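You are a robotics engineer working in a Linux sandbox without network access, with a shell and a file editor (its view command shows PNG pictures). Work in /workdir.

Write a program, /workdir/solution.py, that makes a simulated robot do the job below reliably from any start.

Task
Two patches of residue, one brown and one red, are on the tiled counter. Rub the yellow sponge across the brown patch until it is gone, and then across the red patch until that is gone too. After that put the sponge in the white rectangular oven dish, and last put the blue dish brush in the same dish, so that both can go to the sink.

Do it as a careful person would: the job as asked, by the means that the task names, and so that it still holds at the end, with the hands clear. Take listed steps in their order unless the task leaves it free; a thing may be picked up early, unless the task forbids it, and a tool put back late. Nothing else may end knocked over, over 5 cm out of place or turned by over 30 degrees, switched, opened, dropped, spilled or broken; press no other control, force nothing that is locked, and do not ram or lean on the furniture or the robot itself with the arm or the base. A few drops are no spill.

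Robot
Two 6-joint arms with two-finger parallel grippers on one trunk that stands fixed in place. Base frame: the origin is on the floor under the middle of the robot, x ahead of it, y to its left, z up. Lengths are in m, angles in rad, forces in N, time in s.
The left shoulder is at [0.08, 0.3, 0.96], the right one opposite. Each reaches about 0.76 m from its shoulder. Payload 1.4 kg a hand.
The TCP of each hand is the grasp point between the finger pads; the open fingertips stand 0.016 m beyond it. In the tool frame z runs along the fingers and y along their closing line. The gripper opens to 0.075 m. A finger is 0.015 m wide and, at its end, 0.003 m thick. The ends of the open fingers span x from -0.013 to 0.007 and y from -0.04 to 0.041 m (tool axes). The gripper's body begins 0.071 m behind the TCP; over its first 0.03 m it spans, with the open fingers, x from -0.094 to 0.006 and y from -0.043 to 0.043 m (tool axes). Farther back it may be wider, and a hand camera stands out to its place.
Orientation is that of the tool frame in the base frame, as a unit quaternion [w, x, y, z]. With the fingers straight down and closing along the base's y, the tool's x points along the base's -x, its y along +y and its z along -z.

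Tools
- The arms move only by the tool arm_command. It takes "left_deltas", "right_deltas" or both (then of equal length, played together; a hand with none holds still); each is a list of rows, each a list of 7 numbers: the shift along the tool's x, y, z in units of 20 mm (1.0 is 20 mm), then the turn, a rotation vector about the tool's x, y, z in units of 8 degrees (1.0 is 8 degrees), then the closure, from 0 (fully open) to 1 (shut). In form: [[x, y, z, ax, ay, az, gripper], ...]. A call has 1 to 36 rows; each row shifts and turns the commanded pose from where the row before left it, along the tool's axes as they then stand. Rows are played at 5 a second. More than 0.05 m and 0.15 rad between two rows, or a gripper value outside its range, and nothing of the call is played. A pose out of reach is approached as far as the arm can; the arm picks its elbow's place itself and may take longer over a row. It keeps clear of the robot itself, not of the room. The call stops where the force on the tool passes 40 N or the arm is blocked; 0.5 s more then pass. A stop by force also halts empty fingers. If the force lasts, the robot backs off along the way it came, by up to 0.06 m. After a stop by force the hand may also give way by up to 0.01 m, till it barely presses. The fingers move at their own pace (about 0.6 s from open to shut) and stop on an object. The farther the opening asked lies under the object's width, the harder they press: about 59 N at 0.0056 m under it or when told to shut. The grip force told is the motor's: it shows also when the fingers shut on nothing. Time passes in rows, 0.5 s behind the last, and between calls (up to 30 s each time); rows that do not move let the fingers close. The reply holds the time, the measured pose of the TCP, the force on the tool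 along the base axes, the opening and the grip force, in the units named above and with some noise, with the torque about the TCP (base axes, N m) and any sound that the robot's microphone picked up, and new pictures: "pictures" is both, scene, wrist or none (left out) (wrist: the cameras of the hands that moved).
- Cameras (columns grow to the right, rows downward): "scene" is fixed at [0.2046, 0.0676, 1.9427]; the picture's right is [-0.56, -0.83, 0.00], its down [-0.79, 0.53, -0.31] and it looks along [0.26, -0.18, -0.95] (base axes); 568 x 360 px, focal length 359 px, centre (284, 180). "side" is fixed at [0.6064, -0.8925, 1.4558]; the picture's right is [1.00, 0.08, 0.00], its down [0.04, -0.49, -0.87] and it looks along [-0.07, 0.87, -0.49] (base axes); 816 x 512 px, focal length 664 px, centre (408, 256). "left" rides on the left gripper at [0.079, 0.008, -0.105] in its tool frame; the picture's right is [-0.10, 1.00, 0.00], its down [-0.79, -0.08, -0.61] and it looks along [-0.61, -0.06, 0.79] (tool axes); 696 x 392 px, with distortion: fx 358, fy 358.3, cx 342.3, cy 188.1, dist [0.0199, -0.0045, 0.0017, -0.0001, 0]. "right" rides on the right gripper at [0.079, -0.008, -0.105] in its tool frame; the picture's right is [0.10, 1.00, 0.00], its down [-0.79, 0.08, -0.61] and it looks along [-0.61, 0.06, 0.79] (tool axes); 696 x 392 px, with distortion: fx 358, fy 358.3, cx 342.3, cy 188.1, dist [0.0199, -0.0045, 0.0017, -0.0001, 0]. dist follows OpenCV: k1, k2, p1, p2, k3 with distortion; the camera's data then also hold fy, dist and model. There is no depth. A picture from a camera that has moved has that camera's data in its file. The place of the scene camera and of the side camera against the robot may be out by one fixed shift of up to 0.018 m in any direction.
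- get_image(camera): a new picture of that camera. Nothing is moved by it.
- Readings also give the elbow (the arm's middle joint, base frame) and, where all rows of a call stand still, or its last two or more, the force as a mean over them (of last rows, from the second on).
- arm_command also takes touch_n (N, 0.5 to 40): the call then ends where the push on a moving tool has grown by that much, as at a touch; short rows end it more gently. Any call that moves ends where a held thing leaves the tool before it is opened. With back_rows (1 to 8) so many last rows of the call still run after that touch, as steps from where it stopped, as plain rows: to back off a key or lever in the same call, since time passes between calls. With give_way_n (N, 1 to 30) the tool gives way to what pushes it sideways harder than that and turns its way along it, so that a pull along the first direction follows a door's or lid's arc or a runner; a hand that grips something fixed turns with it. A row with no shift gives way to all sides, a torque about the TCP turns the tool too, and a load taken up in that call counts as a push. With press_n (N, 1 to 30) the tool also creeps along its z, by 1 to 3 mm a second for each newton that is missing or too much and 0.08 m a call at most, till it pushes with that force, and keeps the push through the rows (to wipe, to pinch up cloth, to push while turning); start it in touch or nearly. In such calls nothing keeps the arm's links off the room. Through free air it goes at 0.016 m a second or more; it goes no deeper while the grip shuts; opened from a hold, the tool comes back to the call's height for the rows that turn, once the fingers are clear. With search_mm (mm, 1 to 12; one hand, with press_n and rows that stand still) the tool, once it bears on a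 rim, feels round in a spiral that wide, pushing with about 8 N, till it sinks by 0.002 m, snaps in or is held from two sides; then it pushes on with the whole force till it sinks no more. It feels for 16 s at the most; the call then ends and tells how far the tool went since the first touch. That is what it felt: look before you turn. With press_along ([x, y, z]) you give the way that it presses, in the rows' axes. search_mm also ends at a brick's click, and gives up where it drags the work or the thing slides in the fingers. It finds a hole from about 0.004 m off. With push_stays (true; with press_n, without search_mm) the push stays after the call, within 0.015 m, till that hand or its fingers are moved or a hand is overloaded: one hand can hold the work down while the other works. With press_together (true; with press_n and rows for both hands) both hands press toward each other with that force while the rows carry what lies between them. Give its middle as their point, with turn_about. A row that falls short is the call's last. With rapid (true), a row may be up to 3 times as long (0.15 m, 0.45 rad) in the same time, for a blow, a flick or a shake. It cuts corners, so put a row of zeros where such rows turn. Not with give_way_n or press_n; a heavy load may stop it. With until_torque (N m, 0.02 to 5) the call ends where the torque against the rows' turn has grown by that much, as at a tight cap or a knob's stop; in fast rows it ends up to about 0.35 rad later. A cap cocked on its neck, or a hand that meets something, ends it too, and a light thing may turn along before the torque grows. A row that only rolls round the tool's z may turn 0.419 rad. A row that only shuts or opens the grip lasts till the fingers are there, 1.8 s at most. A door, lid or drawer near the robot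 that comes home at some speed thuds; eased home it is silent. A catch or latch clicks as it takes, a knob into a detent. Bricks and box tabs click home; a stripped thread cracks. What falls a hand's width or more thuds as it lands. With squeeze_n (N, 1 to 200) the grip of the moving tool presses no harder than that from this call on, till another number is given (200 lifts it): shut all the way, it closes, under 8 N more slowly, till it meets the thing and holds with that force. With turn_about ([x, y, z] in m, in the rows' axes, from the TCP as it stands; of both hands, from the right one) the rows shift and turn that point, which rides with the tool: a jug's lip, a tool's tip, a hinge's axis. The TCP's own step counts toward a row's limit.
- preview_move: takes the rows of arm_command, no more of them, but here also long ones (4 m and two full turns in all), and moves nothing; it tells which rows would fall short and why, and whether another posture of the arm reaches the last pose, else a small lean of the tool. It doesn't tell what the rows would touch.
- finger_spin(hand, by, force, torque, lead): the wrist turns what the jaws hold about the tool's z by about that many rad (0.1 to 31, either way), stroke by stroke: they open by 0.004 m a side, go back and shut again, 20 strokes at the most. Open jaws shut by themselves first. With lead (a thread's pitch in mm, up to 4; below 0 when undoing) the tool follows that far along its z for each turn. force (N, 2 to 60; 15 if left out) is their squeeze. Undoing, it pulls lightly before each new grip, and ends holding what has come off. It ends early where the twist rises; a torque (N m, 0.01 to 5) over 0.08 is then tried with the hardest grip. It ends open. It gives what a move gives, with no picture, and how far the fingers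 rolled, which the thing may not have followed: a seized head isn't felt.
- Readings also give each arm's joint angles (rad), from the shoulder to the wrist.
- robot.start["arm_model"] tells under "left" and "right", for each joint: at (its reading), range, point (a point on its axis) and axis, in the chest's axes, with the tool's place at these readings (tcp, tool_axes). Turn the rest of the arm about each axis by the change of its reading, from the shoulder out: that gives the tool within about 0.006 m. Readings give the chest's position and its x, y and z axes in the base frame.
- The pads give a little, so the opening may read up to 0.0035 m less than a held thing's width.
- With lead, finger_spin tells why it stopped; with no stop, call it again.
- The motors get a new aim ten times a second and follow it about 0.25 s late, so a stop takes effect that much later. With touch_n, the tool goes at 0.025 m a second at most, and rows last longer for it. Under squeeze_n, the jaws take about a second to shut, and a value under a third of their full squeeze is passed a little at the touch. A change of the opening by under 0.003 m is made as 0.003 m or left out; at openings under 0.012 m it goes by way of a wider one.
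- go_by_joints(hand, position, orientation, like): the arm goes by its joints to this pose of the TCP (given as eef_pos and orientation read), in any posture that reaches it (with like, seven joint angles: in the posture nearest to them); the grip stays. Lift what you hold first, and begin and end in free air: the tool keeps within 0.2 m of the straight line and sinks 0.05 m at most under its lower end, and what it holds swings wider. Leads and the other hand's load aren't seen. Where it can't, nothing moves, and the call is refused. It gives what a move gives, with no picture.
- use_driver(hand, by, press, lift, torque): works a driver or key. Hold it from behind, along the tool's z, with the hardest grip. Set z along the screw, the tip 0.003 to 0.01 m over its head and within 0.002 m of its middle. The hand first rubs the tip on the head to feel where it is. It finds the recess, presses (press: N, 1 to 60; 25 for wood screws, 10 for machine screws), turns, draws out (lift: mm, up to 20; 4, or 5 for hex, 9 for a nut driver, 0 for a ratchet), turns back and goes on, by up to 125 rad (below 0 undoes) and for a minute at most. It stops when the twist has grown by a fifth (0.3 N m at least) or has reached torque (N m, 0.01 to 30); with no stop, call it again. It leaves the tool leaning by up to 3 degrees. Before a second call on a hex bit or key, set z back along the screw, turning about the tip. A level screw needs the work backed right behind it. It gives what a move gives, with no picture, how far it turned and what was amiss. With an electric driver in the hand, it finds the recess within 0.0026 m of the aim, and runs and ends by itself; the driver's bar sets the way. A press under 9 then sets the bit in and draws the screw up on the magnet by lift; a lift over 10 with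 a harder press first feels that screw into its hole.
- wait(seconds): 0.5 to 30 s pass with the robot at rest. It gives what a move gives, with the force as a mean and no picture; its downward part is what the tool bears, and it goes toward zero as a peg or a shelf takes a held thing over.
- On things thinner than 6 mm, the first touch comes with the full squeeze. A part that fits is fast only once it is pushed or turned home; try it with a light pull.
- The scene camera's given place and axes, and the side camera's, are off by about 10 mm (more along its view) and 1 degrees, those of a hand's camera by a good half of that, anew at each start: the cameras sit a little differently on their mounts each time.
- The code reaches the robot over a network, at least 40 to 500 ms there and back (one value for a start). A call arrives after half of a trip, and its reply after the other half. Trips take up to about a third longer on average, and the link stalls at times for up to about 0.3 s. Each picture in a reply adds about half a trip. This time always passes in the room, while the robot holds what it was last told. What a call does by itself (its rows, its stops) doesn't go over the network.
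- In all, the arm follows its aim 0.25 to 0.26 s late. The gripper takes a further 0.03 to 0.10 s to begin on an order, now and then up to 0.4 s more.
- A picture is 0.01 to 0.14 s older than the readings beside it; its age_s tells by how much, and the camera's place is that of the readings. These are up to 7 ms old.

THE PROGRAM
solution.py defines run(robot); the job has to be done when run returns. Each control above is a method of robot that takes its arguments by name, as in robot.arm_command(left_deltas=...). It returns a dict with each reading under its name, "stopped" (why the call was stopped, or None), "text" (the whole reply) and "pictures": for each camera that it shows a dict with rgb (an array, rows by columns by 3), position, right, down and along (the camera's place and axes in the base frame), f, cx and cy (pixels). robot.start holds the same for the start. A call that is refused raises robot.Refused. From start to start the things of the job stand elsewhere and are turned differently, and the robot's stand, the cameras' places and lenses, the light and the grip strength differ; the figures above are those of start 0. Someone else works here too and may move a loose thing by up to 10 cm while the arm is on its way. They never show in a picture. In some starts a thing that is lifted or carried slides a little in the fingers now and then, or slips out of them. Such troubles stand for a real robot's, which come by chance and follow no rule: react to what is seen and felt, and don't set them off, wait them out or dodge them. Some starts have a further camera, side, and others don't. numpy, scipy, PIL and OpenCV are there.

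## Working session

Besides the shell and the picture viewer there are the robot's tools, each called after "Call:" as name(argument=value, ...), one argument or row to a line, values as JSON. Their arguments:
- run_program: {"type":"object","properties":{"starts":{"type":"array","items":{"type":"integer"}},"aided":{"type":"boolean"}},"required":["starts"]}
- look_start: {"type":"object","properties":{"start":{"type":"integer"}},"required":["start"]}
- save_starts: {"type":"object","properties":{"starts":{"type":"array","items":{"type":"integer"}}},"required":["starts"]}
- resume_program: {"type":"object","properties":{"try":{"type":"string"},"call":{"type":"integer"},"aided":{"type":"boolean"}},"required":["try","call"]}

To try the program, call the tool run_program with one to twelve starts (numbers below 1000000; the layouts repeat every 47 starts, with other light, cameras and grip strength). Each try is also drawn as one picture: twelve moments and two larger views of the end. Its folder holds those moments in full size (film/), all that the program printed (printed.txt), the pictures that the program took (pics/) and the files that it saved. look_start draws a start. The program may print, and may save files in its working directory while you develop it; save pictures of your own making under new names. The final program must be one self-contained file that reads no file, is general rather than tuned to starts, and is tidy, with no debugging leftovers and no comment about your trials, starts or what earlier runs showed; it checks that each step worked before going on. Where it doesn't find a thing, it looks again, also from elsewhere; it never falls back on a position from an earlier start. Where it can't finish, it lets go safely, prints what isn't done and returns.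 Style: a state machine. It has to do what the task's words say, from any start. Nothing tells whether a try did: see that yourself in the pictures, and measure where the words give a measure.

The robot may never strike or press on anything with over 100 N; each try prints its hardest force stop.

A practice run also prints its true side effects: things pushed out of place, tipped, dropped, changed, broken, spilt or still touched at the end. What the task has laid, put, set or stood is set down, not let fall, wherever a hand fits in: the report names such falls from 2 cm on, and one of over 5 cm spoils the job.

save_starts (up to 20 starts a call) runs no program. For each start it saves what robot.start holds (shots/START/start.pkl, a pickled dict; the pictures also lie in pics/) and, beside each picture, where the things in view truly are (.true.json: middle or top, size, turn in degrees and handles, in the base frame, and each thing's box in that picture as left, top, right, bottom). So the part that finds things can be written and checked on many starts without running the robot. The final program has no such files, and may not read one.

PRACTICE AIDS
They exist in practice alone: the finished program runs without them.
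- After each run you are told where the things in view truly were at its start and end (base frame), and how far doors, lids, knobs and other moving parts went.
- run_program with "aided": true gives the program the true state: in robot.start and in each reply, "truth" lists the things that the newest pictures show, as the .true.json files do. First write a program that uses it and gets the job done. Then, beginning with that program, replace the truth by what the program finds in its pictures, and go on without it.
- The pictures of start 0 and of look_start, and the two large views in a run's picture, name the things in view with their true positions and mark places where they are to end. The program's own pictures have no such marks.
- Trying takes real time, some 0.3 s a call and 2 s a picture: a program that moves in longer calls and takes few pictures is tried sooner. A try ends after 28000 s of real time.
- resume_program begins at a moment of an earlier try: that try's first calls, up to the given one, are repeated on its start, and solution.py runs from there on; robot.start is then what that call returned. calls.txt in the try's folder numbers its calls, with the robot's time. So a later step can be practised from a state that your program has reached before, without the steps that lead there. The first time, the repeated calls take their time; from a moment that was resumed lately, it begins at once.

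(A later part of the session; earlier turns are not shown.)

```bash
cd /workdir; cat src/e_job.py
```

```text
# --------------------------------------------------------------------------
# Moving and looking
# --------------------------------------------------------------------------

class Setback(Exception):
    """A step went wrong in a way that another try may mend."""


class Stuck(Exception):
    """The job can't go on."""


# Where a hand looks at the tiles: further reach, swing, the hand's yaw and its lean.
LOOKOUTS = [(0.0, 0.0, 0.0, 0.21), (0.04, -0.25, -0.87, 0.35), (0.04, 0.1, 0.87, 0.38), (0.09, -0.1, -0.17, 0.52),
            (0.06, -0.45, -0.3, 0.35), (0.06, 0.2, 0.3, 0.3), (0.12, -0.3, 0.3, 0.45)]
CARRY_GAP = 0.024
FINDERS = {"sponge": find_sponge, "brush": find_brush}


class Worker:
    """The robot at the counter, with what it knows and what it holds."""

    def __init__(self, robot):
        self.robot, self.ground = robot, Ground()
        self.base, self.cameras, self.arms, self.all_arms = None, {}, [], []
        self.held = None

    # Motion.

    def check_hold(self):
        if self.held is not None:
            arm = self.held.arm
            if arm.grip_force < 1.5 or arm.opening < 0.004:
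                name, self.held = self.held.thing.name, None
                raise Setback(f"the {name} isn't in the hand")

    def go(self, arm, path):
        """Follow some postures, and go on after a stop that has a harmless cause."""
        for _ in range(4):
            through = arm.follow(path)
            self.check_hold()
            if through:
                return
            if arm.blocked:
                raise Setback("the hand has met something")
            path = path[np.linalg.norm(path - arm.angles, axis=1).argmin():]

    def move(self, arm, angles, step=0.03):
        self.go(arm, arm.arc(arm.angles, angles, step))

    def settle(self, arm, angles, tolerance):
        """Go to a posture gently and correct what is missed."""
        asked, wanted = angles, arm.poses(angles).p
        for _ in range(3):
            self.move(arm, asked, 0.01)
            if np.linalg.norm(arm.pose.p - wanted) < tolerance:
                return
            asked = asked + 0.7 * np.clip(angles - arm.angles, -0.015, 0.015)

    def bulk(self, arm):
        """The hand and what it holds as balls in the tool frame, and the name of what it holds."""
        beads = [finger_beads(arm.opening), BODY_BEADS]
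        if self.held is None or self.held.arm is not arm:
            return np.vstack(beads), None
        load = self.held.thing.beads
        beads.append(np.column_stack([self.held.hold.local(load[:, :3]), load[:, 3]]))
        return np.vstack(beads), self.held.thing.name

    def lifted(self, arm, angles, height):
        """The posture, raised if need be until the hand and its load are at least that high."""
        beads, _ = self.bulk(arm)
        for _ in range(3):
            lowest = (arm.poses(angles).apply(beads[:, :3])[:, 2] - beads[:, 3]).min()
            angles = arm.raised(angles, max(0.0, height - lowest))
        return angles

    def is_clear(self, arm, postures, least):
        """True if hand and load keep off the things in some postures, and about that high over the floor."""
        gap, over = self.ground.clearance(arm.poses(postures), *self.bulk(arm))
        return gap.min() > CARRY_GAP and over.min() > least - 0.012

    def cleared(self, arm, angles):
        """The posture, raised if need be until the hand and its load are clear of the things."""
        postures = [arm.raised(angles, height) for height in np.arange(0, 0.15, 0.01)]
        return next((posture for posture in postures if self.is_clear(arm, posture[None], 0.0)), postures[-1])

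    def travel(self, arm, goal, least=0.1):
        """Go up, across and down to a posture, no lower than some height and clear of the things."""
        for height in np.arange(least, 0.2, 0.01):
            first, last = self.lifted(arm, arm.angles, height), self.lifted(arm, goal, height)
            across = arm.arc(first, last)
            if self.is_clear(arm, across, least):
                break
        self.go(arm, np.vstack([arm.arc(arm.angles, first), first, across, last, arm.arc(last, goal, 0.02)]))
        arm.anchor()

    def rise(self, arm):
        """Bring a hand that hangs before the counter straight up."""
        pose = arm.pose
        if pose.p[2] < 0.09:
            top = Pose([pose.p[0] - 0.01, pose.p[1], 0.11], hand_axes(yaw_of(pose) + np.pi, 0.14))
            self.go(arm, arm.joints(line(pose, top, 0.03)))

    def park(self, arm):
        """Draw an arm back from the counter and out of the cameras' way."""
        swing = arm.outward * max(0.35, np.arccos(np.clip((-0.13 - arm.foot[0]) / 0.24, -1, 1)))
        place = Pose(arm.foot + 0.24 * heading(swing) + 0.12 * UP, hand_axes(swing, 0.26))
        if np.linalg.norm(arm.pose.p - place.p) > 0.03:
            self.travel(arm, arm.joints(place))

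    def stand_aside(self, middle, radius):
        """Carry the load along the front row of tiles to where the arm hides least of a zone."""
        arm, hold = self.held.arm, self.held.hold
        view, zone = self.overview(), level_grid(middle, radius, radius / 5)
        now = arm.pose @ hold.inverse()
        x, y, twist = combinations([0.08, 0.13], middle[1] + np.arange(-0.3, 0.31, 0.05), [-0.5, 0.0, 0.5])
        postures = arm.joints(lying(x, y, yaw_of(now) + twist, 0.05) @ hold)

        def drawback(angles):
            hidden = np.any([view.outline(points, 4) for points in self.outlines(arm, angles)], 0)
            return 20 * view.sample(hidden.astype(np.float32), zone).mean() + 0.5 * abs(angles - arm.angles).sum()

        goal = min(postures[arm.room(postures) > 0.1], key=drawback, default=arm.angles)
        self.travel(arm, self.cleared(arm, goal), 0.04)

    def lower(self, plan):
        """Lower the load onto its place. False if it meets something well above that."""
        arm = plan.arm
        above = arm.raised(plan.angles, 0.025)
        self.settle(arm, above, 0.004)
        if arm.pose.p[2] > arm.poses(above).p[2] + 0.012:
            return False
        self.move(arm, arm.raised(plan.angles, -0.003), 0.008)
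        return True

    def release(self, plan):
        """Open the hand and draw it up."""
        self.held, self.ground.things[plan.thing.name] = None, plan.thing
        plan.arm.grip(plan.opening)
        self.move(plan.arm, self.lifted(plan.arm, plan.arm.angles, 0.08), 0.015)

    def put_down(self, plan):
        self.travel(plan.arm, plan.arm.raised(plan.angles, 0.03), 0.03)
        self.lower(plan)
        self.release(plan)

    def withdraw(self):
        """Put a held thing back where it was taken, and park the arms."""
        if self.held is not None:
            self.put_down(self.held)
        for arm in self.arms:
            self.park(arm)

    # Looking.

    def picture(self, camera):
        return View(self.robot.get_image(camera=camera)["pictures"][camera])

    def place_cameras(self):
        """Find where the robot and its fixed cameras stand against the counter."""
        names = [name for name in ("scene", "side") if name in self.robot.start["pictures"]]
        for name in 3 * names:
            view = self.picture(name)
            self.base = find_counter(view)
            if self.base is not None:
                self.cameras[name] = view.pose
                return
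        raise Stuck("the counter doesn't show")

    def overview(self, camera="scene"):
        """A new view from a fixed camera, without what the arms hide."""
        view = self.picture(camera)
        if camera not in self.cameras:
            view.pose = self.base @ view.given
            middle = np.array([0.2, view.on_level(view.centre, 0.0)[1], 0.0])
            fit_to_grout(view, level_grid(middle, 0.5, 0.002), middle, np.diag([0.02] * 6) ** 2, 8)
            self.cameras[camera] = view.pose
        view.pose = self.cameras[camera]
        for arm in self.all_arms:
            for points in self.outlines(arm, arm.angles):
                view.usable &= ~view.outline(points, 2)
        return view

    def outlines(self, arm, angles):
        """Point sets whose hulls hold an arm in some posture, with its load."""
        if self.held is None or self.held.arm is not arm:
            return arm.limbs(angles)
        return arm.limbs(angles) + [self.held.thing._replace(pose=arm.poses(angles) @ self.held.hold.inverse()).hull]

    def look_out(self, arm, reach, swing, yaw, lean):
        out = np.clip(-arm.foot[0], 0.29, 0.36) + reach
        place = arm.foot + out * heading(arm.outward * swing) + 0.12 * UP
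        self.travel(arm, arm.joints(Pose(place, hand_axes(arm.outward * yaw, lean))))
        return arm.snap()

    def learn_errors(self, arm):
        """Show the tiles to a hand's camera until the arm's errors are known. False if they aren't."""
        arm.grip(FULL_OPENING)
        views = []
        for lookout in LOOKOUTS:
            views.append(self.look_out(arm, *lookout))
            if len(views) >= 4:
                arm.find_mount(views)
                if arm.calibrate(views, []):
                    return True
        arm.forget()
        return False

    def other_views(self):
        """Further views of the counter, from the fixed cameras and then from the hands."""
        for camera in ("scene", "side"):
            if camera in self.robot.start["pictures"]:
                yield self.overview(camera)
        for arm in self.arms if self.held is None else []:
            for lookout in LOOKOUTS[3:]:
                view = self.look_out(arm, *lookout)
                arm.register(view, self.ground.hulls())
                yield view
            self.park(arm)

    def locate(self, name, finder, view):
        """What a finder makes of a view or, failing that, of other ones."""
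        found, views = finder(view), self.other_views()
        while found is None:
            view = next(views, None)
            if view is None:
                raise Stuck(f"the {name} doesn't show")
            found = finder(view)
        return found

    def locate_things(self, view):
        ground = self.ground
        ground.dish = self.locate("dish", lambda v: find_dish(v, ground.dish) or find_dish(v), view)
        for name, finder in FINDERS.items():
            if self.held is None or self.held.thing.name != name:
                ground.things[name] = self.locate(name, lambda v: finder(v, ground), view)

    def look_closely(self, arm, thing):
        """A thing under the hand as the hand's camera shows it, or None.

        That camera looks along the thing at a slant, so small shifts along it are left out.
        """
        view = arm.snap()
        arm.register(view, self.ground.hulls())
        seen = FINDERS[thing.name](view, self.ground, thing)
        if seen is None:
            return None
        along = thing.pose.local(seen.pose.p)[0]
        return seen._replace(pose=seen.pose.shifted(-along * (abs(along) < 0.022) * thing.pose.R[:, 0]))


# --------------------------------------------------------------------------
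# The job
# --------------------------------------------------------------------------

class State(Enum):
    SURVEY = auto()
    CALIBRATE = auto()
    REVIEW = auto()
    CHOOSE = auto()
    DRAW = auto()
    TAKE = auto()
    WIPE = auto()
    INSPECT = auto()
    SET_ASIDE = auto()
    STOW = auto()
    RECOVER = auto()
    DONE = auto()


TASKS = {"brown": "wipe off the brown patch", "red": "wipe off the red patch",
         "sponge": "put the sponge in the dish", "brush": "put the brush in the dish"}
MOST_VISITS = 24


class Job(Worker):
    """The state machine. Each state has a method of its name that returns the next state."""

    def __init__(self, robot):
        super().__init__(robot)
        self.tasks, self.laid, self.uncalibrated = list(TASKS), set(), []
        self.plan, self.visits, self.rounds = NO_PLAN, Counter(), Counter()
        self.doubted, self.dish_confirmed = None, False

    def run(self):
        state = State.SURVEY
        while state is not State.DONE:
            self.visits[state] += 1
            if self.visits[state] > MOST_VISITS:
                raise Stuck("too many tries have failed")
            try:
                state = getattr(self, state.name.lower())()
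            except (Setback, self.robot.Refused) as setback:
                print(f"{state.name}: {setback}")
                state = State.RECOVER

    def with_load(self):
        """The state that does the next task with the thing in the hand."""
        return State.WIPE if self.tasks[0] in self.ground.patches else State.STOW

    def survey(self):
        """Place the cameras and the arms against the counter."""
        self.place_cameras()
        self.all_arms = [Arm(self.robot, side, self.base) for side in ("left", "right")]
        self.uncalibrated = [arm for arm in self.all_arms if arm.foot[0] > -0.55]
        return State.CALIBRATE

    def calibrate(self):
        """Learn the errors of the arms that reach the counter."""
        for arm in list(self.uncalibrated):
            self.rise(arm)
            if self.learn_errors(arm):
                self.arms.append(arm)
            self.uncalibrated.remove(arm)
            self.park(arm)
        return State.REVIEW

    def review(self):
        """With the arms out of the way, find everything and see what is left to do."""
        for arm in self.arms:
            self.park(arm)
        ground, view = self.ground, self.overview()
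        self.locate_things(view)
        for colour in ("brown", "red"):
            if colour in self.tasks and colour not in ground.patches:
                near = ground.things["sponge"].pose.p
                ground.patches[colour] = self.locate(colour + " patch", lambda v: find_patch(v, colour, near), view)
        ground.map_clutter(view)
        self.laid = {name for name in self.laid if ground.holds(ground.things[name])}
        self.tasks = [task for task in TASKS if task in ground.patches or task in FINDERS and task not in self.laid]
        return State.CHOOSE if self.tasks else State.DONE

    def choose(self):
        """Choose the hand and the grasp; a sponge that lies badly is first drawn to a better place."""
        ground = self.ground
        if self.tasks[0] == "brush":
            self.plan = choose_brush_grasp(self.arms, ground.things["brush"], ground)
        else:
            self.plan = choose_sponge_grasp(self.arms, ground.things["sponge"], self.tasks, ground)
            if self.plan.cost > 4 + self.visits[State.DRAW]:
                draw = choose_draw(self.arms, ground.things["sponge"], self.tasks, ground)
                if draw.cost + 0.5 < self.plan.cost:
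                    self.plan = draw
                    return State.DRAW
        if not np.isfinite(self.plan.cost):
            raise Stuck("no hand can grip what comes next")
        return State.TAKE

    def confirm(self, arm, thing):
        """The thing under the hand, looked at again. It must lie where it lay, unless that was just reviewed."""
        seen, reviewed = self.look_closely(arm, thing), self.ground.things[thing.name]
        if seen is None or seen.distance(thing) > 0.015:
            earlier, self.doubted = self.doubted, reviewed
            if earlier is None or reviewed.distance(earlier) > 0.006:
                raise Setback(f"the {thing.name} isn't where it was")
        return seen or thing

    def reach_for(self, thing, hold):
        """Bring the open hand to just over its hold on a thing. Returns the thing as it is seen on the way."""
        arm = self.plan.arm
        for other in self.arms:
            if other is not arm:
                self.park(other)
        arm.grip(self.plan.opening)
        self.travel(arm, arm.raised(arm.joints(thing.pose @ hold @ Pose(-0.04 * UP, np.eye(3))), 0.025))
        thing = self.confirm(arm, thing)
        self.settle(arm, arm.raised(arm.joints(thing.pose @ hold), 0.04), 0.003)
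        return thing

    def draw(self):
        """Press the fingertips on the sponge and slide it."""
        arm, path = self.plan.arm, self.plan.thing.pose
        self.reach_for(self.plan.thing._replace(pose=path[0]), self.plan.hold)
        postures = arm.joints(path @ self.plan.hold.shifted(-0.013 * UP))
        self.move(arm, postures[0], 0.008)
        self.go(arm, postures)
        self.move(arm, arm.raised(arm.angles, 0.05), 0.015)
        return State.REVIEW

    def take(self):
        """Grip the sponge or the brush and lift it a little."""
        plan, arm = self.plan, self.plan.arm
        thing = self.reach_for(plan.thing, plan.hold)
        self.confirm(arm, thing)
        angles = arm.joints(thing.pose @ plan.hold)
        self.settle(arm, angles, 0.004)
        miss = thing.pose.local(arm.pose.p) - plan.hold.p
        if miss[2] > 0.012:
            raise Setback(f"the fingers don't get down beside the {thing.name}")
        arm.grip(0.0 if thing.size is None else 0.75 * thing.size[1])
        self.held = plan._replace(angles=angles, hold=plan.hold.shifted(miss * [1, 0, 1]), thing=thing)
        self.move(arm, arm.raised(angles, 0.025), 0.01)
        return self.with_load()

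    def plan_or_set_aside(self):
        """The plan for the held thing's next task, or None if the sponge had better be grasped anew."""
        arm, hold, thing = self.held.arm, self.held.hold, self.held.thing
        if thing.name == "brush":
            plan = plan_brush_in_dish(arm, hold, thing, self.ground, brush_places(self.ground))
        else:
            plan = plan_next(arm, hold, thing, self.tasks[0], self.ground)
            if plan.cost > 2.5 + self.visits[State.SET_ASIDE]:
                here = thing._replace(pose=arm.pose @ hold.inverse())
                spots = sponge_spots(self.arms, here, self.tasks, self.ground)
                self.plan = plan_laying(arm, hold, thing, *spots, 0.07, self.ground, [0, -8])
                if self.plan.cost + 1.5 < plan.cost:
                    return None
        if not np.isfinite(plan.cost):
            raise Stuck("the next place is out of reach")
        return plan

    def wipe(self):
        """Rub the sponge over a patch in lanes, there and back."""
        colour, plan = self.tasks[0], self.plan_or_set_aside()
        if plan is None:
            return State.SET_ASIDE
        arm, depth = plan.arm, 0.008 + 0.001 * min(self.rounds[colour], 4)
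        turns = plan.thing.pose.shifted(-depth * UP) @ plan.hold
        lanes = arm.joints(chain(turns[0], *(line(turns[i], turns[i + 1], 0.016) for i in range(len(turns.p) - 1))))
        self.travel(arm, arm.raised(lanes[0], 0.03), 0.025)
        self.move(arm, lanes[0], 0.01)
        self.go(arm, lanes)
        self.go(arm, lanes[::-1])
        self.rounds[colour] += 1
        return State.INSPECT

    def inspect(self):
        """Look whether the patch is gone. What is left of it joins the ground to be wiped."""
        colour, patches = self.tasks[0], self.ground.patches
        middle = (patches[colour].min(0) + patches[colour].max(0)) / 2
        radius = min(0.09, np.linalg.norm(patches[colour] - middle, axis=1).max() + 0.025)
        self.stand_aside(middle, radius)
        view = self.overview()
        view.usable &= ~view.outline(self.ground.hulls()[-1])
        stains, share = find_stains(view, middle, radius)
        print("stains", len(stains), "share %.2f" % share)
        rounds = self.rounds[colour]
        if len(stains) <= 6 * max(0, rounds - 3) and (share > 0.8 or rounds > 2):
            del patches[colour]
            self.tasks.remove(colour)
        else:
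            patches[colour] = np.vstack([patches[colour], stains])
        return self.with_load()

    def set_aside(self):
        """Lay the sponge on the counter, for a better grasp or for the other hand."""
        self.put_down(self.plan)
        return State.REVIEW

    def stow(self):
        """Lay the held thing in the dish, once that is seen to stand where it stood."""
        plan, dish = self.plan_or_set_aside(), self.ground.dish
        if plan is None:
            return State.SET_ASIDE
        self.travel(plan.arm, self.lifted(plan.arm, plan.angles, DISH_HEIGHT + 0.015), 0.05)
        if self.dish_confirmed:
            self.lower(plan)
        elif find_dish(self.overview(), dish) is not dish or not self.lower(plan):
            self.stand_aside(dish.p, 0.17)
            self.locate_things(self.overview())
            self.dish_confirmed = self.ground.dish is dish
            return State.STOW
        self.release(plan)
        self.laid.add(plan.thing.name)
        self.dish_confirmed = False
        return State.REVIEW

    def recover(self):
        """Lift the hands off whatever they have met, and go on with or without the load."""
        for arm in self.arms:
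            if arm.pose.p[2] < 0.1:
                arm.follow(arm.arc(arm.angles, self.lifted(arm, arm.angles, 0.07), 0.015))
            arm.anchor()
        self.check_hold()
        if self.uncalibrated:
            return State.CALIBRATE
        return State.REVIEW if self.held is None else self.with_load()


def run(robot):
    job = Job(robot)
    try:
        job.run()
        print("Done: both patches are gone, and the sponge and the brush are in the dish.")
    except Stuck as reason:
        print(f"Stopped, as {reason}. Not done: {'; '.join(TASKS[task] for task in job.tasks)}.")
        try:
            job.withdraw()
        except (Setback, robot.Refused) as setback:
            print(f"While withdrawing: {setback}")
```

```bash
cd /workdir; cat src/c_arm.py src/d_plan.py
```

```text
# --------------------------------------------------------------------------
# The arms
# --------------------------------------------------------------------------

def hand_axes(yaw, lean, roll=0.0):
    """Tool axes: fingers down, leaning toward the yaw, then rolled about that heading."""
    angles = np.stack(np.broadcast_arrays(yaw, roll, np.pi - np.asarray(lean)), -1)
    return Rotation.from_euler("ZXY", angles.reshape(-1, 3)).as_matrix().reshape(angles.shape + (3,))


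def finger_points(opening):
    """Corners of the two fingers in the tool frame (2 x corners x 3)."""
    one = FINGER + [0, opening / 2, 0]
    return np.array([one * [1, -1, 1], one])


def finger_beads(opening):
    """The fingers as balls (x, y, z, radius) in the tool frame."""
    part = np.linspace(0, 1, 7)
    radius, z = 0.0015 + 0.011 * part, 0.0145 - 0.075 * part
    front = np.column_stack([0.007 + 0.006 * part - radius, opening / 2 + radius, z, radius])
    back = np.column_stack([-0.007 - 0.07 * part, opening / 2 + 0.002 + 0 * part, z, 0.002 + 0 * part])
    return np.vstack([front, back] + [edge * [1, -1, 1, 1] for edge in (front, back)])


BODY_BEADS = np.array([[x, y, -0.088, 0.02] for x in (-0.008, -0.04, -0.075) for y in (-0.03, 0, 0.03)]
                      + [[x, 0, -0.117, 0.007] for x in (0.01, 0.025, 0.04, 0.055, 0.07)]
                      + [[-0.04, 0, -0.13, 0.035], [0.088, 0, -0.117, 0.017]])


class Arm:
    """One arm: its kinematics, its camera and its motion.

    The motors' readings are off by a few degrees. The errors (stand, joint zeros,
    hand) are learnt from the grout lines that the hand's camera sees.
    """

    def __init__(self, robot, side, base):
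        self.robot, self.side, self.base = robot, side, base
        self.outward = 1 if side == "left" else -1
        self.shoulder = np.array([0.06, 0.3 * self.outward, 0.96])
        self.forget()
        self.take(robot.start)
        self.aim, self.aim_known, self.closure = self.read, True, 1 - min(1.0, self.opening / FULL_OPENING)
        self.blocked = False
        self.stated_mount = self.read.inverse() @ View(robot.start["pictures"][side]).given
        self.mount = self.stated_mount

    def forget(self):
        self.errors, self.doubt = np.zeros(len(ERROR_SPREAD)), np.diag(ERROR_SPREAD ** 2)

    def take(self, reply):
        self.readings = {name: reply[f"{self.side}_{name}"] for name in ("eef_pos", "orientation", "joint angles")}
        w, x, y, z = self.readings["orientation"]
        self.read = Pose(self.readings["eef_pos"], Rotation.from_quat([x, y, z, w]).as_matrix())
        self.angles = self.inverse(self.read)
        self.opening = reply[self.side + "_opening"]
        self.grip_force = reply[self.side + "_finger_force"]

    # Kinematics as the motors know it, in the base frame.

    def inverse(self, pose):
        wrist = pose.p - pose.R @ WRIST_TO_TCP - self.shoulder
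        swing = np.arctan2(wrist[..., 1], wrist[..., 0])
        local = turn(-swing[..., None] * UP) @ pose.R
        x, z = local[..., 0], local[..., 2]
        lean = np.arctan2(z[..., 0], -z[..., 2])
        out = np.hypot(wrist[..., 0], wrist[..., 1]) - SHOULDER_OFFSET - WRIST_LINK * np.sin(lean)
        up = wrist[..., 2] + WRIST_LINK * np.cos(lean)
        cosine = (out ** 2 + up ** 2 - UPPER_ARM ** 2 - FOREARM ** 2) / (2 * UPPER_ARM * FOREARM)
        bend = np.arccos(np.clip(cosine, -1, 1))
        upper = np.arctan2(out, up) - np.arctan2(FOREARM * np.sin(bend), UPPER_ARM + FOREARM * np.cos(bend))
        plain = -np.stack([np.cos(lean), 0 * lean, np.sin(lean)], -1)
        roll = np.arctan2((np.cross(plain, x) * z).sum(-1), (plain * x).sum(-1))
        return np.stack([swing, upper, bend, lean + upper + bend, np.arcsin(np.clip(z[..., 1], -1, 1)), roll], -1)

    def knuckles(self, angles):
        """The places of the shoulder, the elbow and the two bends of the wrist."""
        swing, upper, bend, pitch = np.moveaxis(angles, -1, 0)[:4]
        slopes = np.stack([0 * upper + np.pi / 2, upper, upper + bend, np.pi - pitch + upper + bend], -1)[..., None]
        links = np.sin(slopes) * heading(swing)[..., None, :] + np.cos(slopes) * UP
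        return self.shoulder + np.cumsum(links * [[SHOULDER_OFFSET], [UPPER_ARM], [FOREARM], [WRIST_LINK]], -2)

    def forward(self, angles):
        swing, upper, bend, pitch, side, roll = np.moveaxis(angles, -1, 0)
        R = hand_axes(swing, pitch - upper - bend) @ turn(side[..., None] * [-1, 0, 0]) @ turn(roll[..., None] * UP)
        return Pose(self.knuckles(angles)[..., -1, :] + R @ WRIST_TO_TCP, R)

    # Kinematics with the errors taken out, in the counter frame.

    def frames(self, errors):
        stand = Pose(self.base.p + [errors[0], errors[1], 0], turn(errors[2] * UP) @ self.base.R)
        return stand, errors[3:9], Pose(errors[9:12], turn(errors[12:]))

    def poses(self, angles, errors=None):
        stand, zeros, hand = self.frames(self.errors if errors is None else errors)
        return stand @ self.forward(angles + zeros) @ hand

    def joints(self, pose):
        stand, zeros, hand = self.frames(self.errors)
        return self.inverse(stand.inverse() @ pose @ hand.inverse()) - zeros

    @staticmethod
    def room(angles):
        """How far the joints stay from their limits; below 0 is out of reach."""
        return np.minimum(angles - JOINT_LOW, JOINT_HIGH - angles).min(-1)

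    @property
    def pose(self):
        return self.poses(self.angles)

    @property
    def foot(self):
        return self.frames(self.errors)[0].apply([self.shoulder])[0] * [1, 1, 0]

    def limbs(self, angles):
        """Point sets whose hulls hold the arm, with the hand and what it may grip."""
        stand, zeros, _ = self.frames(self.errors)
        hand, cube = self.poses(angles), np.column_stack(combinations(*[[-1, 1]] * 3))
        knuckles = stand.apply(self.knuckles(angles + zeros))
        limbs = [(knuckles[i:i + 2, None] + 0.042 * cube).reshape(-1, 3) for i in range(3)]
        boxes = (([-0.04, 0, -0.11], [0.06, 0.065, 0.07]), ([0.05, 0, -0.117], [0.06, 0.02, 0.02]),
                 ([-0.015, 0, -0.015], [0.03, 0.05, 0.035]))
        return limbs + [hand.apply(middle + cube * half) for middle, half in boxes]

    def raised(self, angles, height):
        """The same posture, lifted by about some height at the shoulder alone."""
        out = np.linalg.norm((self.forward(angles).p - self.shoulder)[:2]) - SHOULDER_OFFSET
        return angles - height / out * np.eye(6)[1]

    def arc(self, first, last, step=0.03):
        """Postures after the first, up to the last, on a straight line in joint space."""
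        fine = self.poses(np.linspace(first, last, 41))
        effort = np.maximum(np.linalg.norm(np.diff(fine.p, axis=0), axis=1) / step,
                            np.linalg.norm(turn_of((fine[:-1].inverse() @ fine[1:]).R), axis=1) / 0.1)
        done = np.concatenate([[0], np.cumsum(effort + 1e-9)])
        part = np.interp(np.linspace(0, done[-1], int(done[-1]) + 2)[1:], done, np.linspace(0, 1, 41))
        return first + part[:, None] * (last - first)

    # Motion.

    def send(self, steps, **options):
        """Play steps of the commanded pose. False if the arm stopped short."""
        closure = np.full(len(steps.p), self.closure)
        rows = np.column_stack([steps.p / 0.02, np.degrees(turn_of(steps.R)) / 8, closure])
        reply = self.robot.arm_command(**{self.side + "_deltas": rows.tolist()}, **options)
        self.take(reply)
        self.blocked = bool(reply["stopped"]) and "left the tool" not in reply["stopped"]
        if reply["stopped"] or "out of reach" in reply["text"]:
            self.aim, self.aim_known = self.read, False
            return False
        return True

    def follow(self, path):
        """Go through some postures, leading each joint by its friction. False if it stopped short."""
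        travel = np.diff(path, axis=0, prepend=[self.angles])
        aims = self.forward(np.clip(path + JOINT_LAG * np.tanh(travel / 0.004), JOINT_LOW, JOINT_HIGH))
        aims = chain(*(line(self.aim if i == 0 else aims[i - 1], aims[i], 0.045) for i in range(len(path))))
        for first in range(0, len(aims.p), 36):
            stops = chain(self.aim, aims[first:first + 36])
            self.aim = stops[-1]
            if not self.send(stops[:-1].inverse() @ stops[1:]):
                return False
        return True

    def anchor(self):
        """In free air after a stop: make the commanded pose a known one again."""
        if not self.aim_known:
            position, orientation, like = self.readings.values()
            aim = self.read
            try:
                self.take(self.robot.go_by_joints(hand=self.side, position=position, orientation=orientation, like=like))
            except self.robot.Refused:
                return
            self.aim, self.aim_known = aim, True

    def grip(self, opening, **options):
        self.closure = float(np.clip(1 - opening / FULL_OPENING, 0, 1))
        self.send(lying(np.zeros(3), 0, 0), **options)

    # The hand's camera.

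    def snap(self):
        view = View(self.robot.get_image(camera=self.side)["pictures"][self.side])
        view.angles, view.opening = self.angles, self.opening
        return view

    def find_mount(self, views):
        """Place the camera on the hand by where the open fingertips show in some views."""
        light = np.max([v.rgb.max(2) / np.percentile(v.rgb.max(2), 80) for v in views], 0).astype(np.float32)
        light = cv2.GaussianBlur(light, (0, 0), 0.8)
        view, seen = views[0], []
        tips = np.array([FINGERTIP * [1, side, 1] + [0, side * view.opening / 2, 0] for side in (-1, 1)])
        view.pose = self.stated_mount
        for col, row in view.project(tips).round().astype(int):
            window = light[row - 45:row + 60, col - 50:col + 50]
            dark, bright = np.percentile(window, [4, 70])
            finger = (window < dark + 0.4 * (bright - dark)).astype(np.uint8)
            labels = cv2.connectedComponents(cv2.morphologyEx(finger, cv2.MORPH_OPEN, np.ones((3, 3))))[1]
            rows, cols = np.nonzero(labels == np.bincount(labels[-1], labels[-1] > 0).argmax())
            seen.append([cols[rows < rows.min() + 4].mean() + col - 50, rows.min() + row - 45])

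        def misses(shift):
            view.pose = self.stated_mount.shifted(shift)
            return (view.project(tips) - seen).ravel()

        fit = least_squares(misses, np.zeros(3))
        if abs(fit.fun).max() > 4 or abs(fit.x).max() > 0.022:
            return False
        self.mount = self.stated_mount.shifted(fit.x)
        return True

    def register(self, view, hidden, tries=2):
        """Give a view its true pose and learn from it. Returns the fit's merit, 0 for none.

        hidden holds point sets whose outlines cover no tiles.
        """
        hand = self.poses(view.angles)
        view.pose = hand @ self.mount
        view.usable[:] = True
        view.usable[-70:] = False
        for finger in finger_points(view.opening):
            view.usable &= ~view.outline(hand.apply(finger), 6)
        beside_fingers = view.usable.copy()
        for points in hidden:
            view.usable &= ~view.outline(points, 4)
        nudged = chain(*(self.poses(view.angles, self.errors + 1e-4 * e) for e in np.eye(len(self.errors))))
        slope = np.hstack([nudged.p - hand.p, turn_of(nudged.R @ hand.R.T)]).T / 1e-4
        prior = slope @ self.doubt @ slope.T + np.diag(POSE_PLAY ** 2)
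        fit = fit_to_grout(view, level_grid(hand.p, 0.36, 0.0015), hand.p, prior, tries)
        view.usable = beside_fingers
        if fit is None:
            return 0.0
        change, covariance, merit = fit
        gain = self.doubt @ slope.T @ np.linalg.inv(prior)
        self.errors = self.errors + gain @ change
        self.doubt = self.doubt - gain @ (prior - covariance) @ gain.T
        return merit

    def calibrate(self, views, hidden):
        """Learn the errors afresh from some views. True if they agree."""
        outcomes = []
        for first in range(len(views)):
            self.forget()
            merits = [self.register(view, hidden, 8) for view in views[first:] + views[:first]]
            outcomes.append((merits, self.errors, self.doubt))
        merits, self.errors, self.doubt = max(outcomes, key=lambda outcome: sum(outcome[0]))
        return sum(merit > 100 for merit in merits) >= 3


# --------------------------------------------------------------------------
# Planning
#
# A hold is the hand's pose in the frame of the thing that it grips. Each plan is
# the cheapest of many candidates; a cost of 1 is a noticeable inconvenience.
# --------------------------------------------------------------------------

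Plan = namedtuple("Plan", "cost arm angles hold thing opening", defaults=(None,) * 5)
NO_PLAN = Plan(np.inf)
REGRASP_COST = 3.0


def cheapest(plans):
    return min(plans, key=lambda plan: plan.cost, default=NO_PLAN)


def short_of(value, wanted, least):
    """0 from the wanted value up, 1 at the least bearable one."""
    return (np.maximum(wanted - value, 0) / (wanted - least)) ** 2


def joint_gap(level, upright):
    """Distance from a solid, given the distances from its sides and from its top."""
    return np.hypot(np.maximum(level, 0), np.maximum(upright, 0)) + np.minimum(np.maximum(level, upright), 0)


class Ground:
    """The counter and what is on it, as far as it is known."""

    def __init__(self):
        self.dish, self.things, self.patches = None, {}, {}
        self.grid = level_grid([0.25, 0.0], 0.9, 0.005, 0.03)
        self.clutter = np.ones(self.grid.shape[:2], np.float32)

    def hulls(self):
        hulls = [thing.hull for thing in self.things.values()]
        if self.dish is not None:
            hulls.append(self.dish.apply(block(np.append(2 * DISH_HALF + [0.03, 0], DISH_HEIGHT))))
        return hulls

    def map_clutter(self, view):
        """Note how far each place is from the dark things that are no part of the job."""
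        dark = tidy(colours(view)[2] < -0.7, 5) & view.usable
        for points in self.hulls() + list(self.patches.values()):
            dark &= ~view.outline(points, 5)
        taken = (view.sample(dark.astype(np.float32), self.grid) > 0.5) & (self.grid[..., 0] > 0.02)
        self.clutter = 0.005 * cv2.distanceTransform((~taken).astype(np.uint8), cv2.DIST_L2, 3).clip(0, 200)

    def rim_gap(self, points):
        """Level distance from the dish's outline; below 0 is over the dish."""
        if self.dish is None:
            return np.ones(points.shape[:-1])
        return rectangle_gap(self.dish.local(points), DISH_HALF, DISH_CORNER)

    def floor(self, points):
        return np.where(self.rim_gap(points) < 0, DISH_FLOOR, 0.0)

    def under(self, flat):
        return flat.shifted(self.floor(flat.p) * UP)

    def walls_before(self, view, place):
        """The pixels in which a wall of the dish may hide a thing that lies at a place."""
        at_rim, at_floor = (self.rim_gap(view.on_level(view.pixels, level)) for level in (DISH_HEIGHT, 0.0))
        return (at_rim > -0.008) & (at_floor < 0) if self.rim_gap(place) < 0 else (at_rim < 0.004) & (at_floor > 0)

    def gap(self, points, without=None):
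        """Distance of points from everything but the counter and one of the things."""
        z = points[..., 2]
        cell = np.clip(((points - self.grid[0, 0])[..., :2] / 0.005).round().astype(int), 0, len(self.grid) - 1)
        gap = joint_gap(self.clutter[cell[..., 0], cell[..., 1]], z - 0.06) + 0.002
        if self.dish is not None:
            out = self.rim_gap(points)
            wall = np.maximum(np.interp(z, DISH_WALL[1], DISH_WALL[0]) - out, out)
            handles = np.maximum(rectangle_gap(self.dish.local(points), DISH_HANDLES_HALF, 0.015), -out)
            gap = np.minimum(gap, joint_gap(np.minimum(wall, handles), z - DISH_HEIGHT))
        for name, thing in self.things.items():
            if name != without:
                gap = np.minimum(gap, self.thing_gap(thing, points))
        return gap

    @staticmethod
    def thing_gap(thing, points):
        local = thing.pose.local(points)
        if thing.size is not None:
            return joint_gap(rectangle_gap(local, thing.size[:2] / 2, 0.005), local[..., 2] - thing.size[2])
        along = np.clip(local[..., 0], BRUSH_SPINE[0, 0], BRUSH_SPINE[0, -1])
        height, radius = (np.interp(along, BRUSH_SPINE[0], row) for row in BRUSH_SPINE[1:])
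        level = np.hypot(local[..., 0] - along, local[..., 1]) - np.where(along > 0.075, 0.025, radius)
        return joint_gap(level, local[..., 2] - height - radius)

    def clearance(self, poses, beads, without=None):
        """For each pose, how near some balls come to the things around and to the floor."""
        points = poses.apply(beads[:, :3])
        return ((self.gap(points, without) - beads[:, 3]).min(-1),
                (points[..., 2] - self.floor(points) - beads[:, 3]).min(-1))

    def rest(self, flat, beads):
        """How a long thing comes to rest at some level poses, on the counter, the dish or the sponge."""
        points, radius = flat.apply(beads[:, :3]), beads[:, 3]
        out = self.rim_gap(points)
        top = np.where(out < radius / 2, np.interp(out + radius / 2, *DISH_WALL), 0.0)
        if "sponge" in self.things:
            sponge = self.things["sponge"]
            on_sponge = rectangle_gap(sponge.pose.local(points), sponge.size[:2] / 2, 0.005) < radius / 2
            top = np.maximum(top, on_sponge * (sponge.pose.p[2] + sponge.size[2]))
        pitches = np.linspace(-0.4, 0.4, 41)
        needed = (top + radius - beads[:, 2])[:, None] + pitches[:, None] * beads[:, 0]
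        best = needed.max(-1).argmin(1)
        return flat @ Pose(needed.max(-1).min(1)[:, None] * UP, turn(pitches[best, None] * [0, 1, 0]))

    def spares_red(self, poses, sponge):
        """For each pose, whether the sponge keeps off the red patch while the brown one is still there."""
        if "brown" not in self.patches:
            return np.ones(len(poses.p), bool)
        return rectangle_gap(poses.inverse().apply(self.patches["red"][::5]), sponge.size[:2] / 2, 0.005).min(1) > 0.025

    def holds(self, thing):
        """True if a thing lies down inside the dish."""
        beads = thing.beads
        points = thing.pose.apply(beads[:, :3])
        return bool((self.rim_gap(points) + beads[:, 3] / 2 < 0).all() and points[:, 2].mean() < DISH_HEIGHT)


def strain(arm, hands, opening, ground, without):
    """The cost of some hand poses by reach and clearance, and their postures."""
    angles = arm.joints(hands)
    room = arm.room(angles)
    able = room > 0.03
    cost = np.full(len(room), np.inf)
    if able.any():
        finger_gap, _ = ground.clearance(hands[able], finger_beads(opening), without)
        body_gap = np.minimum(*ground.clearance(hands[able], BODY_BEADS))
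        tight = short_of(finger_gap, 0.012, 0.004) + short_of(body_gap, 0.02, 0.008)
        cost[able] = np.where((finger_gap > -0.003) & (body_gap > 0.002), tight, np.inf)
    return cost + short_of(room, 0.3, 0.08), angles


def grasps(arm, thing, ground, leans, offsets, rolls, opening):
    """Ways to grip a thing across its long axis, cheapest first. Their thing faces the hand's way."""
    back, lean, offset, roll = combinations([0, np.pi], np.radians(leans), offsets, np.radians(rolls))
    R = hand_axes(back, lean, roll)
    tips = (finger_points(opening)[:, :4].reshape(-1, 3) @ np.swapaxes(R, 1, 2))
    if thing.size is None:
        height = np.interp(offset, *BRUSH_SPINE[:2])
        lowest = thing.pose.apply(np.column_stack([offset, 0 * offset, height + tips[..., 2].min(1)]))
        height = height + np.maximum(0, 0.003 + ground.floor(lowest) - lowest[:, 2])
        place = np.column_stack([offset, 0 * offset, height])
        awkward = ((offset + 0.01) / 0.06) ** 2 + (roll / 0.2) ** 2
    else:
        place = (offset[:, None] * heading(back) - 0.6 * tips.mean(1)) * [1, 1, 0]
        place[:, 2] = 0.005 - tips[..., 2].min(1)
        awkward = (offset / 0.015) ** 2 + (roll / 0.1) ** 2
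    holds = Pose(place, R)
    cost, angles = strain(arm, thing.pose @ holds, opening, ground, thing.name)
    cost = cost + awkward + 0.5 * (lean / 0.7) ** 2
    facing = lying(0, 0, back if thing.size is not None else 0 * back)
    return [Plan(cost[i], arm, angles[i], facing[i].inverse() @ holds[i], Thing(thing.pose @ facing[i], thing.size), opening)
            for i in np.argsort(cost) if np.isfinite(cost[i])]


def sponge_grasps(arm, sponge, ground, rolls=(-4, 0, 4)):
    opening = min(FULL_OPENING, sponge.size[1] + 0.025)
    return grasps(arm, sponge, ground, np.arange(0, 50, 3), [0, -0.01], rolls, opening)


def brush_grasps(arm, brush, ground):
    offsets = np.arange(-0.085, 0.07, 0.015)
    return grasps(arm, brush, ground, np.arange(0, 52, 3), offsets, [-24, -16, -8, 0, 8, 16, 24], 0.048)


def plan_strokes(arm, hold, sponge, stain, ground):
    """Lanes that rub all of a stain with a margin, beginning farthest from the counter's edge.

    The plan's thing holds the sponge's poses in turn.
    """
    middle, plans = (stain.min(0) + stain.max(0)) / 2, []
    for yaw in np.radians(np.arange(0, 360, 10)):
        frame = lying(middle[0], middle[1], yaw)
        along, across = abs(frame.local(stain)).max(0)[:2]
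        along, across = max(0.025, along + 0.002), max(0.008, across + 0.02 - 0.4 * sponge.size[1])
        lanes = np.linspace(-across, across, int(np.ceil(2 * across / (0.4 * sponge.size[1]))) + 1)
        turns = [[(-1) ** index * end, -lane, 0] for index, lane in enumerate(lanes) for end in (along, -along)]
        places = frame.shifted(frame.apply(turns * np.copysign(1, frame.R[0])) - frame.p)
        cost, angles = strain(arm, places @ hold, 0.75 * sponge.size[1], ground, "sponge")
        if np.isfinite(cost.max()):
            gap = ground.clearance(places, sponge.beads, "sponge")[0].min()
            depth = np.ptp(places.apply(block(sponge.size))[..., 0])
            cost = cost.max() + min(3, short_of(gap, 0.01, -0.005)) + 0.2 * angles[0, 5] ** 2 + (depth / 0.25) ** 4
            plans.append(Plan(cost, arm, angles[0], hold, Thing(places, sponge.size)))
    return cheapest(plans)


def plan_laying(arm, hold, thing, places, cost, opening, ground, tips):
    """Lay a held thing at the best of some places, tipped along its length if that helps."""
    index, tip = combinations(np.arange(len(cost)), np.radians(tips))
    beads = thing.beads
    tipped = Pose(np.zeros((len(tip), 3)), turn(tip[:, None] * [0, 1, 0]))
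    lift = (beads[:, 3] - tipped.apply(beads[:, :3])[..., 2]).max(1)
    places = places[index] @ tipped.shifted(lift[:, None] * UP)
    effort, angles = strain(arm, places @ hold, opening, ground, thing.name)
    cost = cost[index] + effort + (lift / 0.009) ** 2
    best = cost.argmin()
    return Plan(cost[best], arm, angles[best], hold, Thing(places[best], thing.size), opening)


def plan_sponge_in_dish(arm, hold, sponge, ground):
    """Against a long side of the dish, best the one away from the brush, so that room is left for that."""
    brush_side = np.sign(ground.dish.local(ground.things["brush"].pose.p)[1])
    yaw, along, side, gap = combinations(np.radians(np.arange(0, 360, 10)), np.linspace(-1, 1, 9), [-1, 1],
                                         [0.002, 0.012, 0.025, 0.045])
    cover = (abs(heading(yaw)[:, :2]) * sponge.size[0] + abs(heading(yaw)[:, 1::-1]) * sponge.size[1]) / 2
    free = DISH_FLOOR_HALF - cover
    places = ground.dish @ lying(along * (free[:, 0] - 0.004), side * (free[:, 1] - gap), yaw, DISH_FLOOR)
    cost = short_of(2 * free[:, 1] - gap, 0.1, 0.05) + 0.3 * (1 - abs(along)) + 1.0 * (side == brush_side)
    near = arm.room(arm.joints(places @ hold @ Pose([0, 0, -0.06], np.eye(3)))) > -0.3
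    if not near.any():
        return NO_PLAN
    opening = min(FULL_OPENING, sponge.size[1] + 0.008)
    return plan_laying(arm, hold, sponge, places[near], cost[near], opening, ground, [-24, -16, -8, 0, 10])


def brush_places(ground):
    """Where the brush can lie in the dish, and the cost of each place."""
    x, y, yaw, back = combinations(np.linspace(-0.02, 0.02, 5), np.linspace(-0.06, 0.06, 13),
                                   np.radians(np.arange(-40, 41, 5)), [0, np.pi])
    flat, beads = ground.dish @ lying(x, y, yaw + back), Thing(None, None).beads
    points = flat.apply(beads[:, :3])
    margin = -(ground.rim_gap(points) + beads[:, 3]).max(1)
    places = ground.rest(flat, beads)
    cost = short_of(margin, 0.034, 0.018) + ((places.p[:, 2] - DISH_FLOOR) / 0.012) ** 2
    if "sponge" in ground.things:
        gap = (ground.thing_gap(ground.things["sponge"], points) - beads[:, 3]).min(1)
        cost = cost + np.minimum(short_of(gap, 0.012, 0.0), 2)
    keep = np.flatnonzero(margin > 0.012)
    keep = keep[np.argsort(cost[keep])[:300]]
    return places[keep], cost[keep]


def plan_brush_in_dish(arm, hold, brush, ground, places):
    return plan_laying(arm, hold, brush, *places, 0.04, ground, [-12, -6, 0, 6, 12])


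def plan_draw(arm, sponge, goal, ground):
    """Press the fingertips on the sponge and draw it to a goal. The plan's thing holds its poses in turn."""
    path = chain(sponge.pose, line(sponge.pose, goal, 0.012))
    gaps = ground.clearance(path, sponge.beads, "sponge")[0]
    if gaps.min() < min(gaps[0], 0.005) - 0.004 or not ground.spares_red(path, sponge).all():
        return NO_PLAN
    yaw, lean = combinations(np.radians(np.arange(0, 360, 15)), np.radians(np.arange(10, 54, 4)))
    R = hand_axes(yaw, lean)
    holds = Pose((sponge.size[2] - 0.005) * UP - R @ [0.004, 0, 0.016], R)
    samples = np.linspace(0, len(path.p) - 1, 4).astype(int)
    strains = [strain(arm, path[i] @ holds, 0.035, ground, "sponge") for i in samples]
    cost = np.max([cost for cost, _ in strains], 0) + 0.3 * (lean / 0.7) ** 2
    best = cost.argmin()
    return Plan(cost[best], arm, strains[0][1][best], holds[best], Thing(path, sponge.size), 0.035)


def plan_next(arm, hold, sponge, task, ground):
    """A plan for one task of the held sponge: a patch's colour, or "sponge" to put it in the dish."""
    if task == "sponge":
        return plan_sponge_in_dish(arm, hold, sponge, ground)
    return plan_strokes(arm, hold, sponge, ground.patches[task], ground)


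def outlook(arm, hold, sponge, tasks, ground):
    """What the sponge's tasks will cost with a hold; those that it can't do need a new grasp."""
    costs = [plan_next(arm, hold, sponge, task, ground).cost for task in tasks if task != "brush"]
    return min(costs[0], 3 * REGRASP_COST) + sum(min(cost, REGRASP_COST) for cost in costs[1:])


def choose_sponge_grasp(arms, sponge, tasks, ground):
    best, outlooks = NO_PLAN, {}
    for arm in arms:
        for plan in sponge_grasps(arm, sponge, ground):
            if plan.cost < best.cost:
                kind = (arm.side, round(plan.hold.R[0, 2], 3), round(plan.hold.p[0], 2))
                if kind not in outlooks:
                    outlooks[kind] = outlook(arm, plan.hold, plan.thing, tasks, ground)
                best = cheapest([best, plan._replace(cost=plan.cost + outlooks[kind])])
    return best


def choose_brush_grasp(arms, brush, ground):
    best, places = NO_PLAN, brush_places(ground)
    for arm in arms:
        for plan in brush_grasps(arm, brush, ground)[:250]:
            if plan.cost < best.cost:
                laying = plan_brush_in_dish(arm, plan.hold, brush, ground, places)
                best = cheapest([best, plan._replace(cost=plan.cost + laying.cost)])
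    return best


def sponge_spots(arms, sponge, tasks, ground):
    """Free places on the front row of tiles, and what the sponge's tasks will cost from each."""
    x, y, yaw = combinations(np.arange(0.05, 0.15, 0.03), sponge.pose.p[1] + np.arange(-0.24, 0.25, 0.03),
                             np.radians(np.arange(0, 180, 12)))
    spots = lying(x, y, yaw)
    spots = spots[(ground.clearance(spots, sponge.beads, "sponge")[0] > 0.02) & (ground.rim_gap(spots.p) > 0)
                  & ground.spares_red(spots, sponge)]
    both_ways, cost = chain(spots, spots @ lying(0, 0, np.pi)), np.full(len(spots.p), np.inf)
    for arm in arms:
        for lean in np.radians(np.arange(12, 49, 6)):
            R = hand_axes(0.0, lean)
            hold = Pose((0.005 - (R @ FINGER[0])[2]) * UP, R)
            effort = strain(arm, both_ways @ hold, FULL_OPENING, ground, "sponge")[0].reshape(2, -1).min(0)
            if np.isfinite(effort).any():
                cost = np.minimum(cost, effort + 0.5 * (lean / 0.7) ** 2 + outlook(arm, hold, sponge, tasks, ground))
    return both_ways, np.tile(cost, 2)


def choose_draw(arms, sponge, tasks, ground):
    spots, cost = sponge_spots(arms, sponge, tasks, ground)
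    way = np.linalg.norm(spots.p - sponge.pose.p, axis=1) / 0.1 + 0.4 * abs(wrap(yaw_of(spots) - yaw_of(sponge.pose)))
    plans = [(plan_draw(arm, sponge, spots[i], ground), cost[i] + way[i])
             for i in np.argsort(cost + way)[:40] if np.isfinite(cost[i]) for arm in arms]
    return cheapest(plan._replace(cost=plan.cost + after) for plan, after in plans)
```

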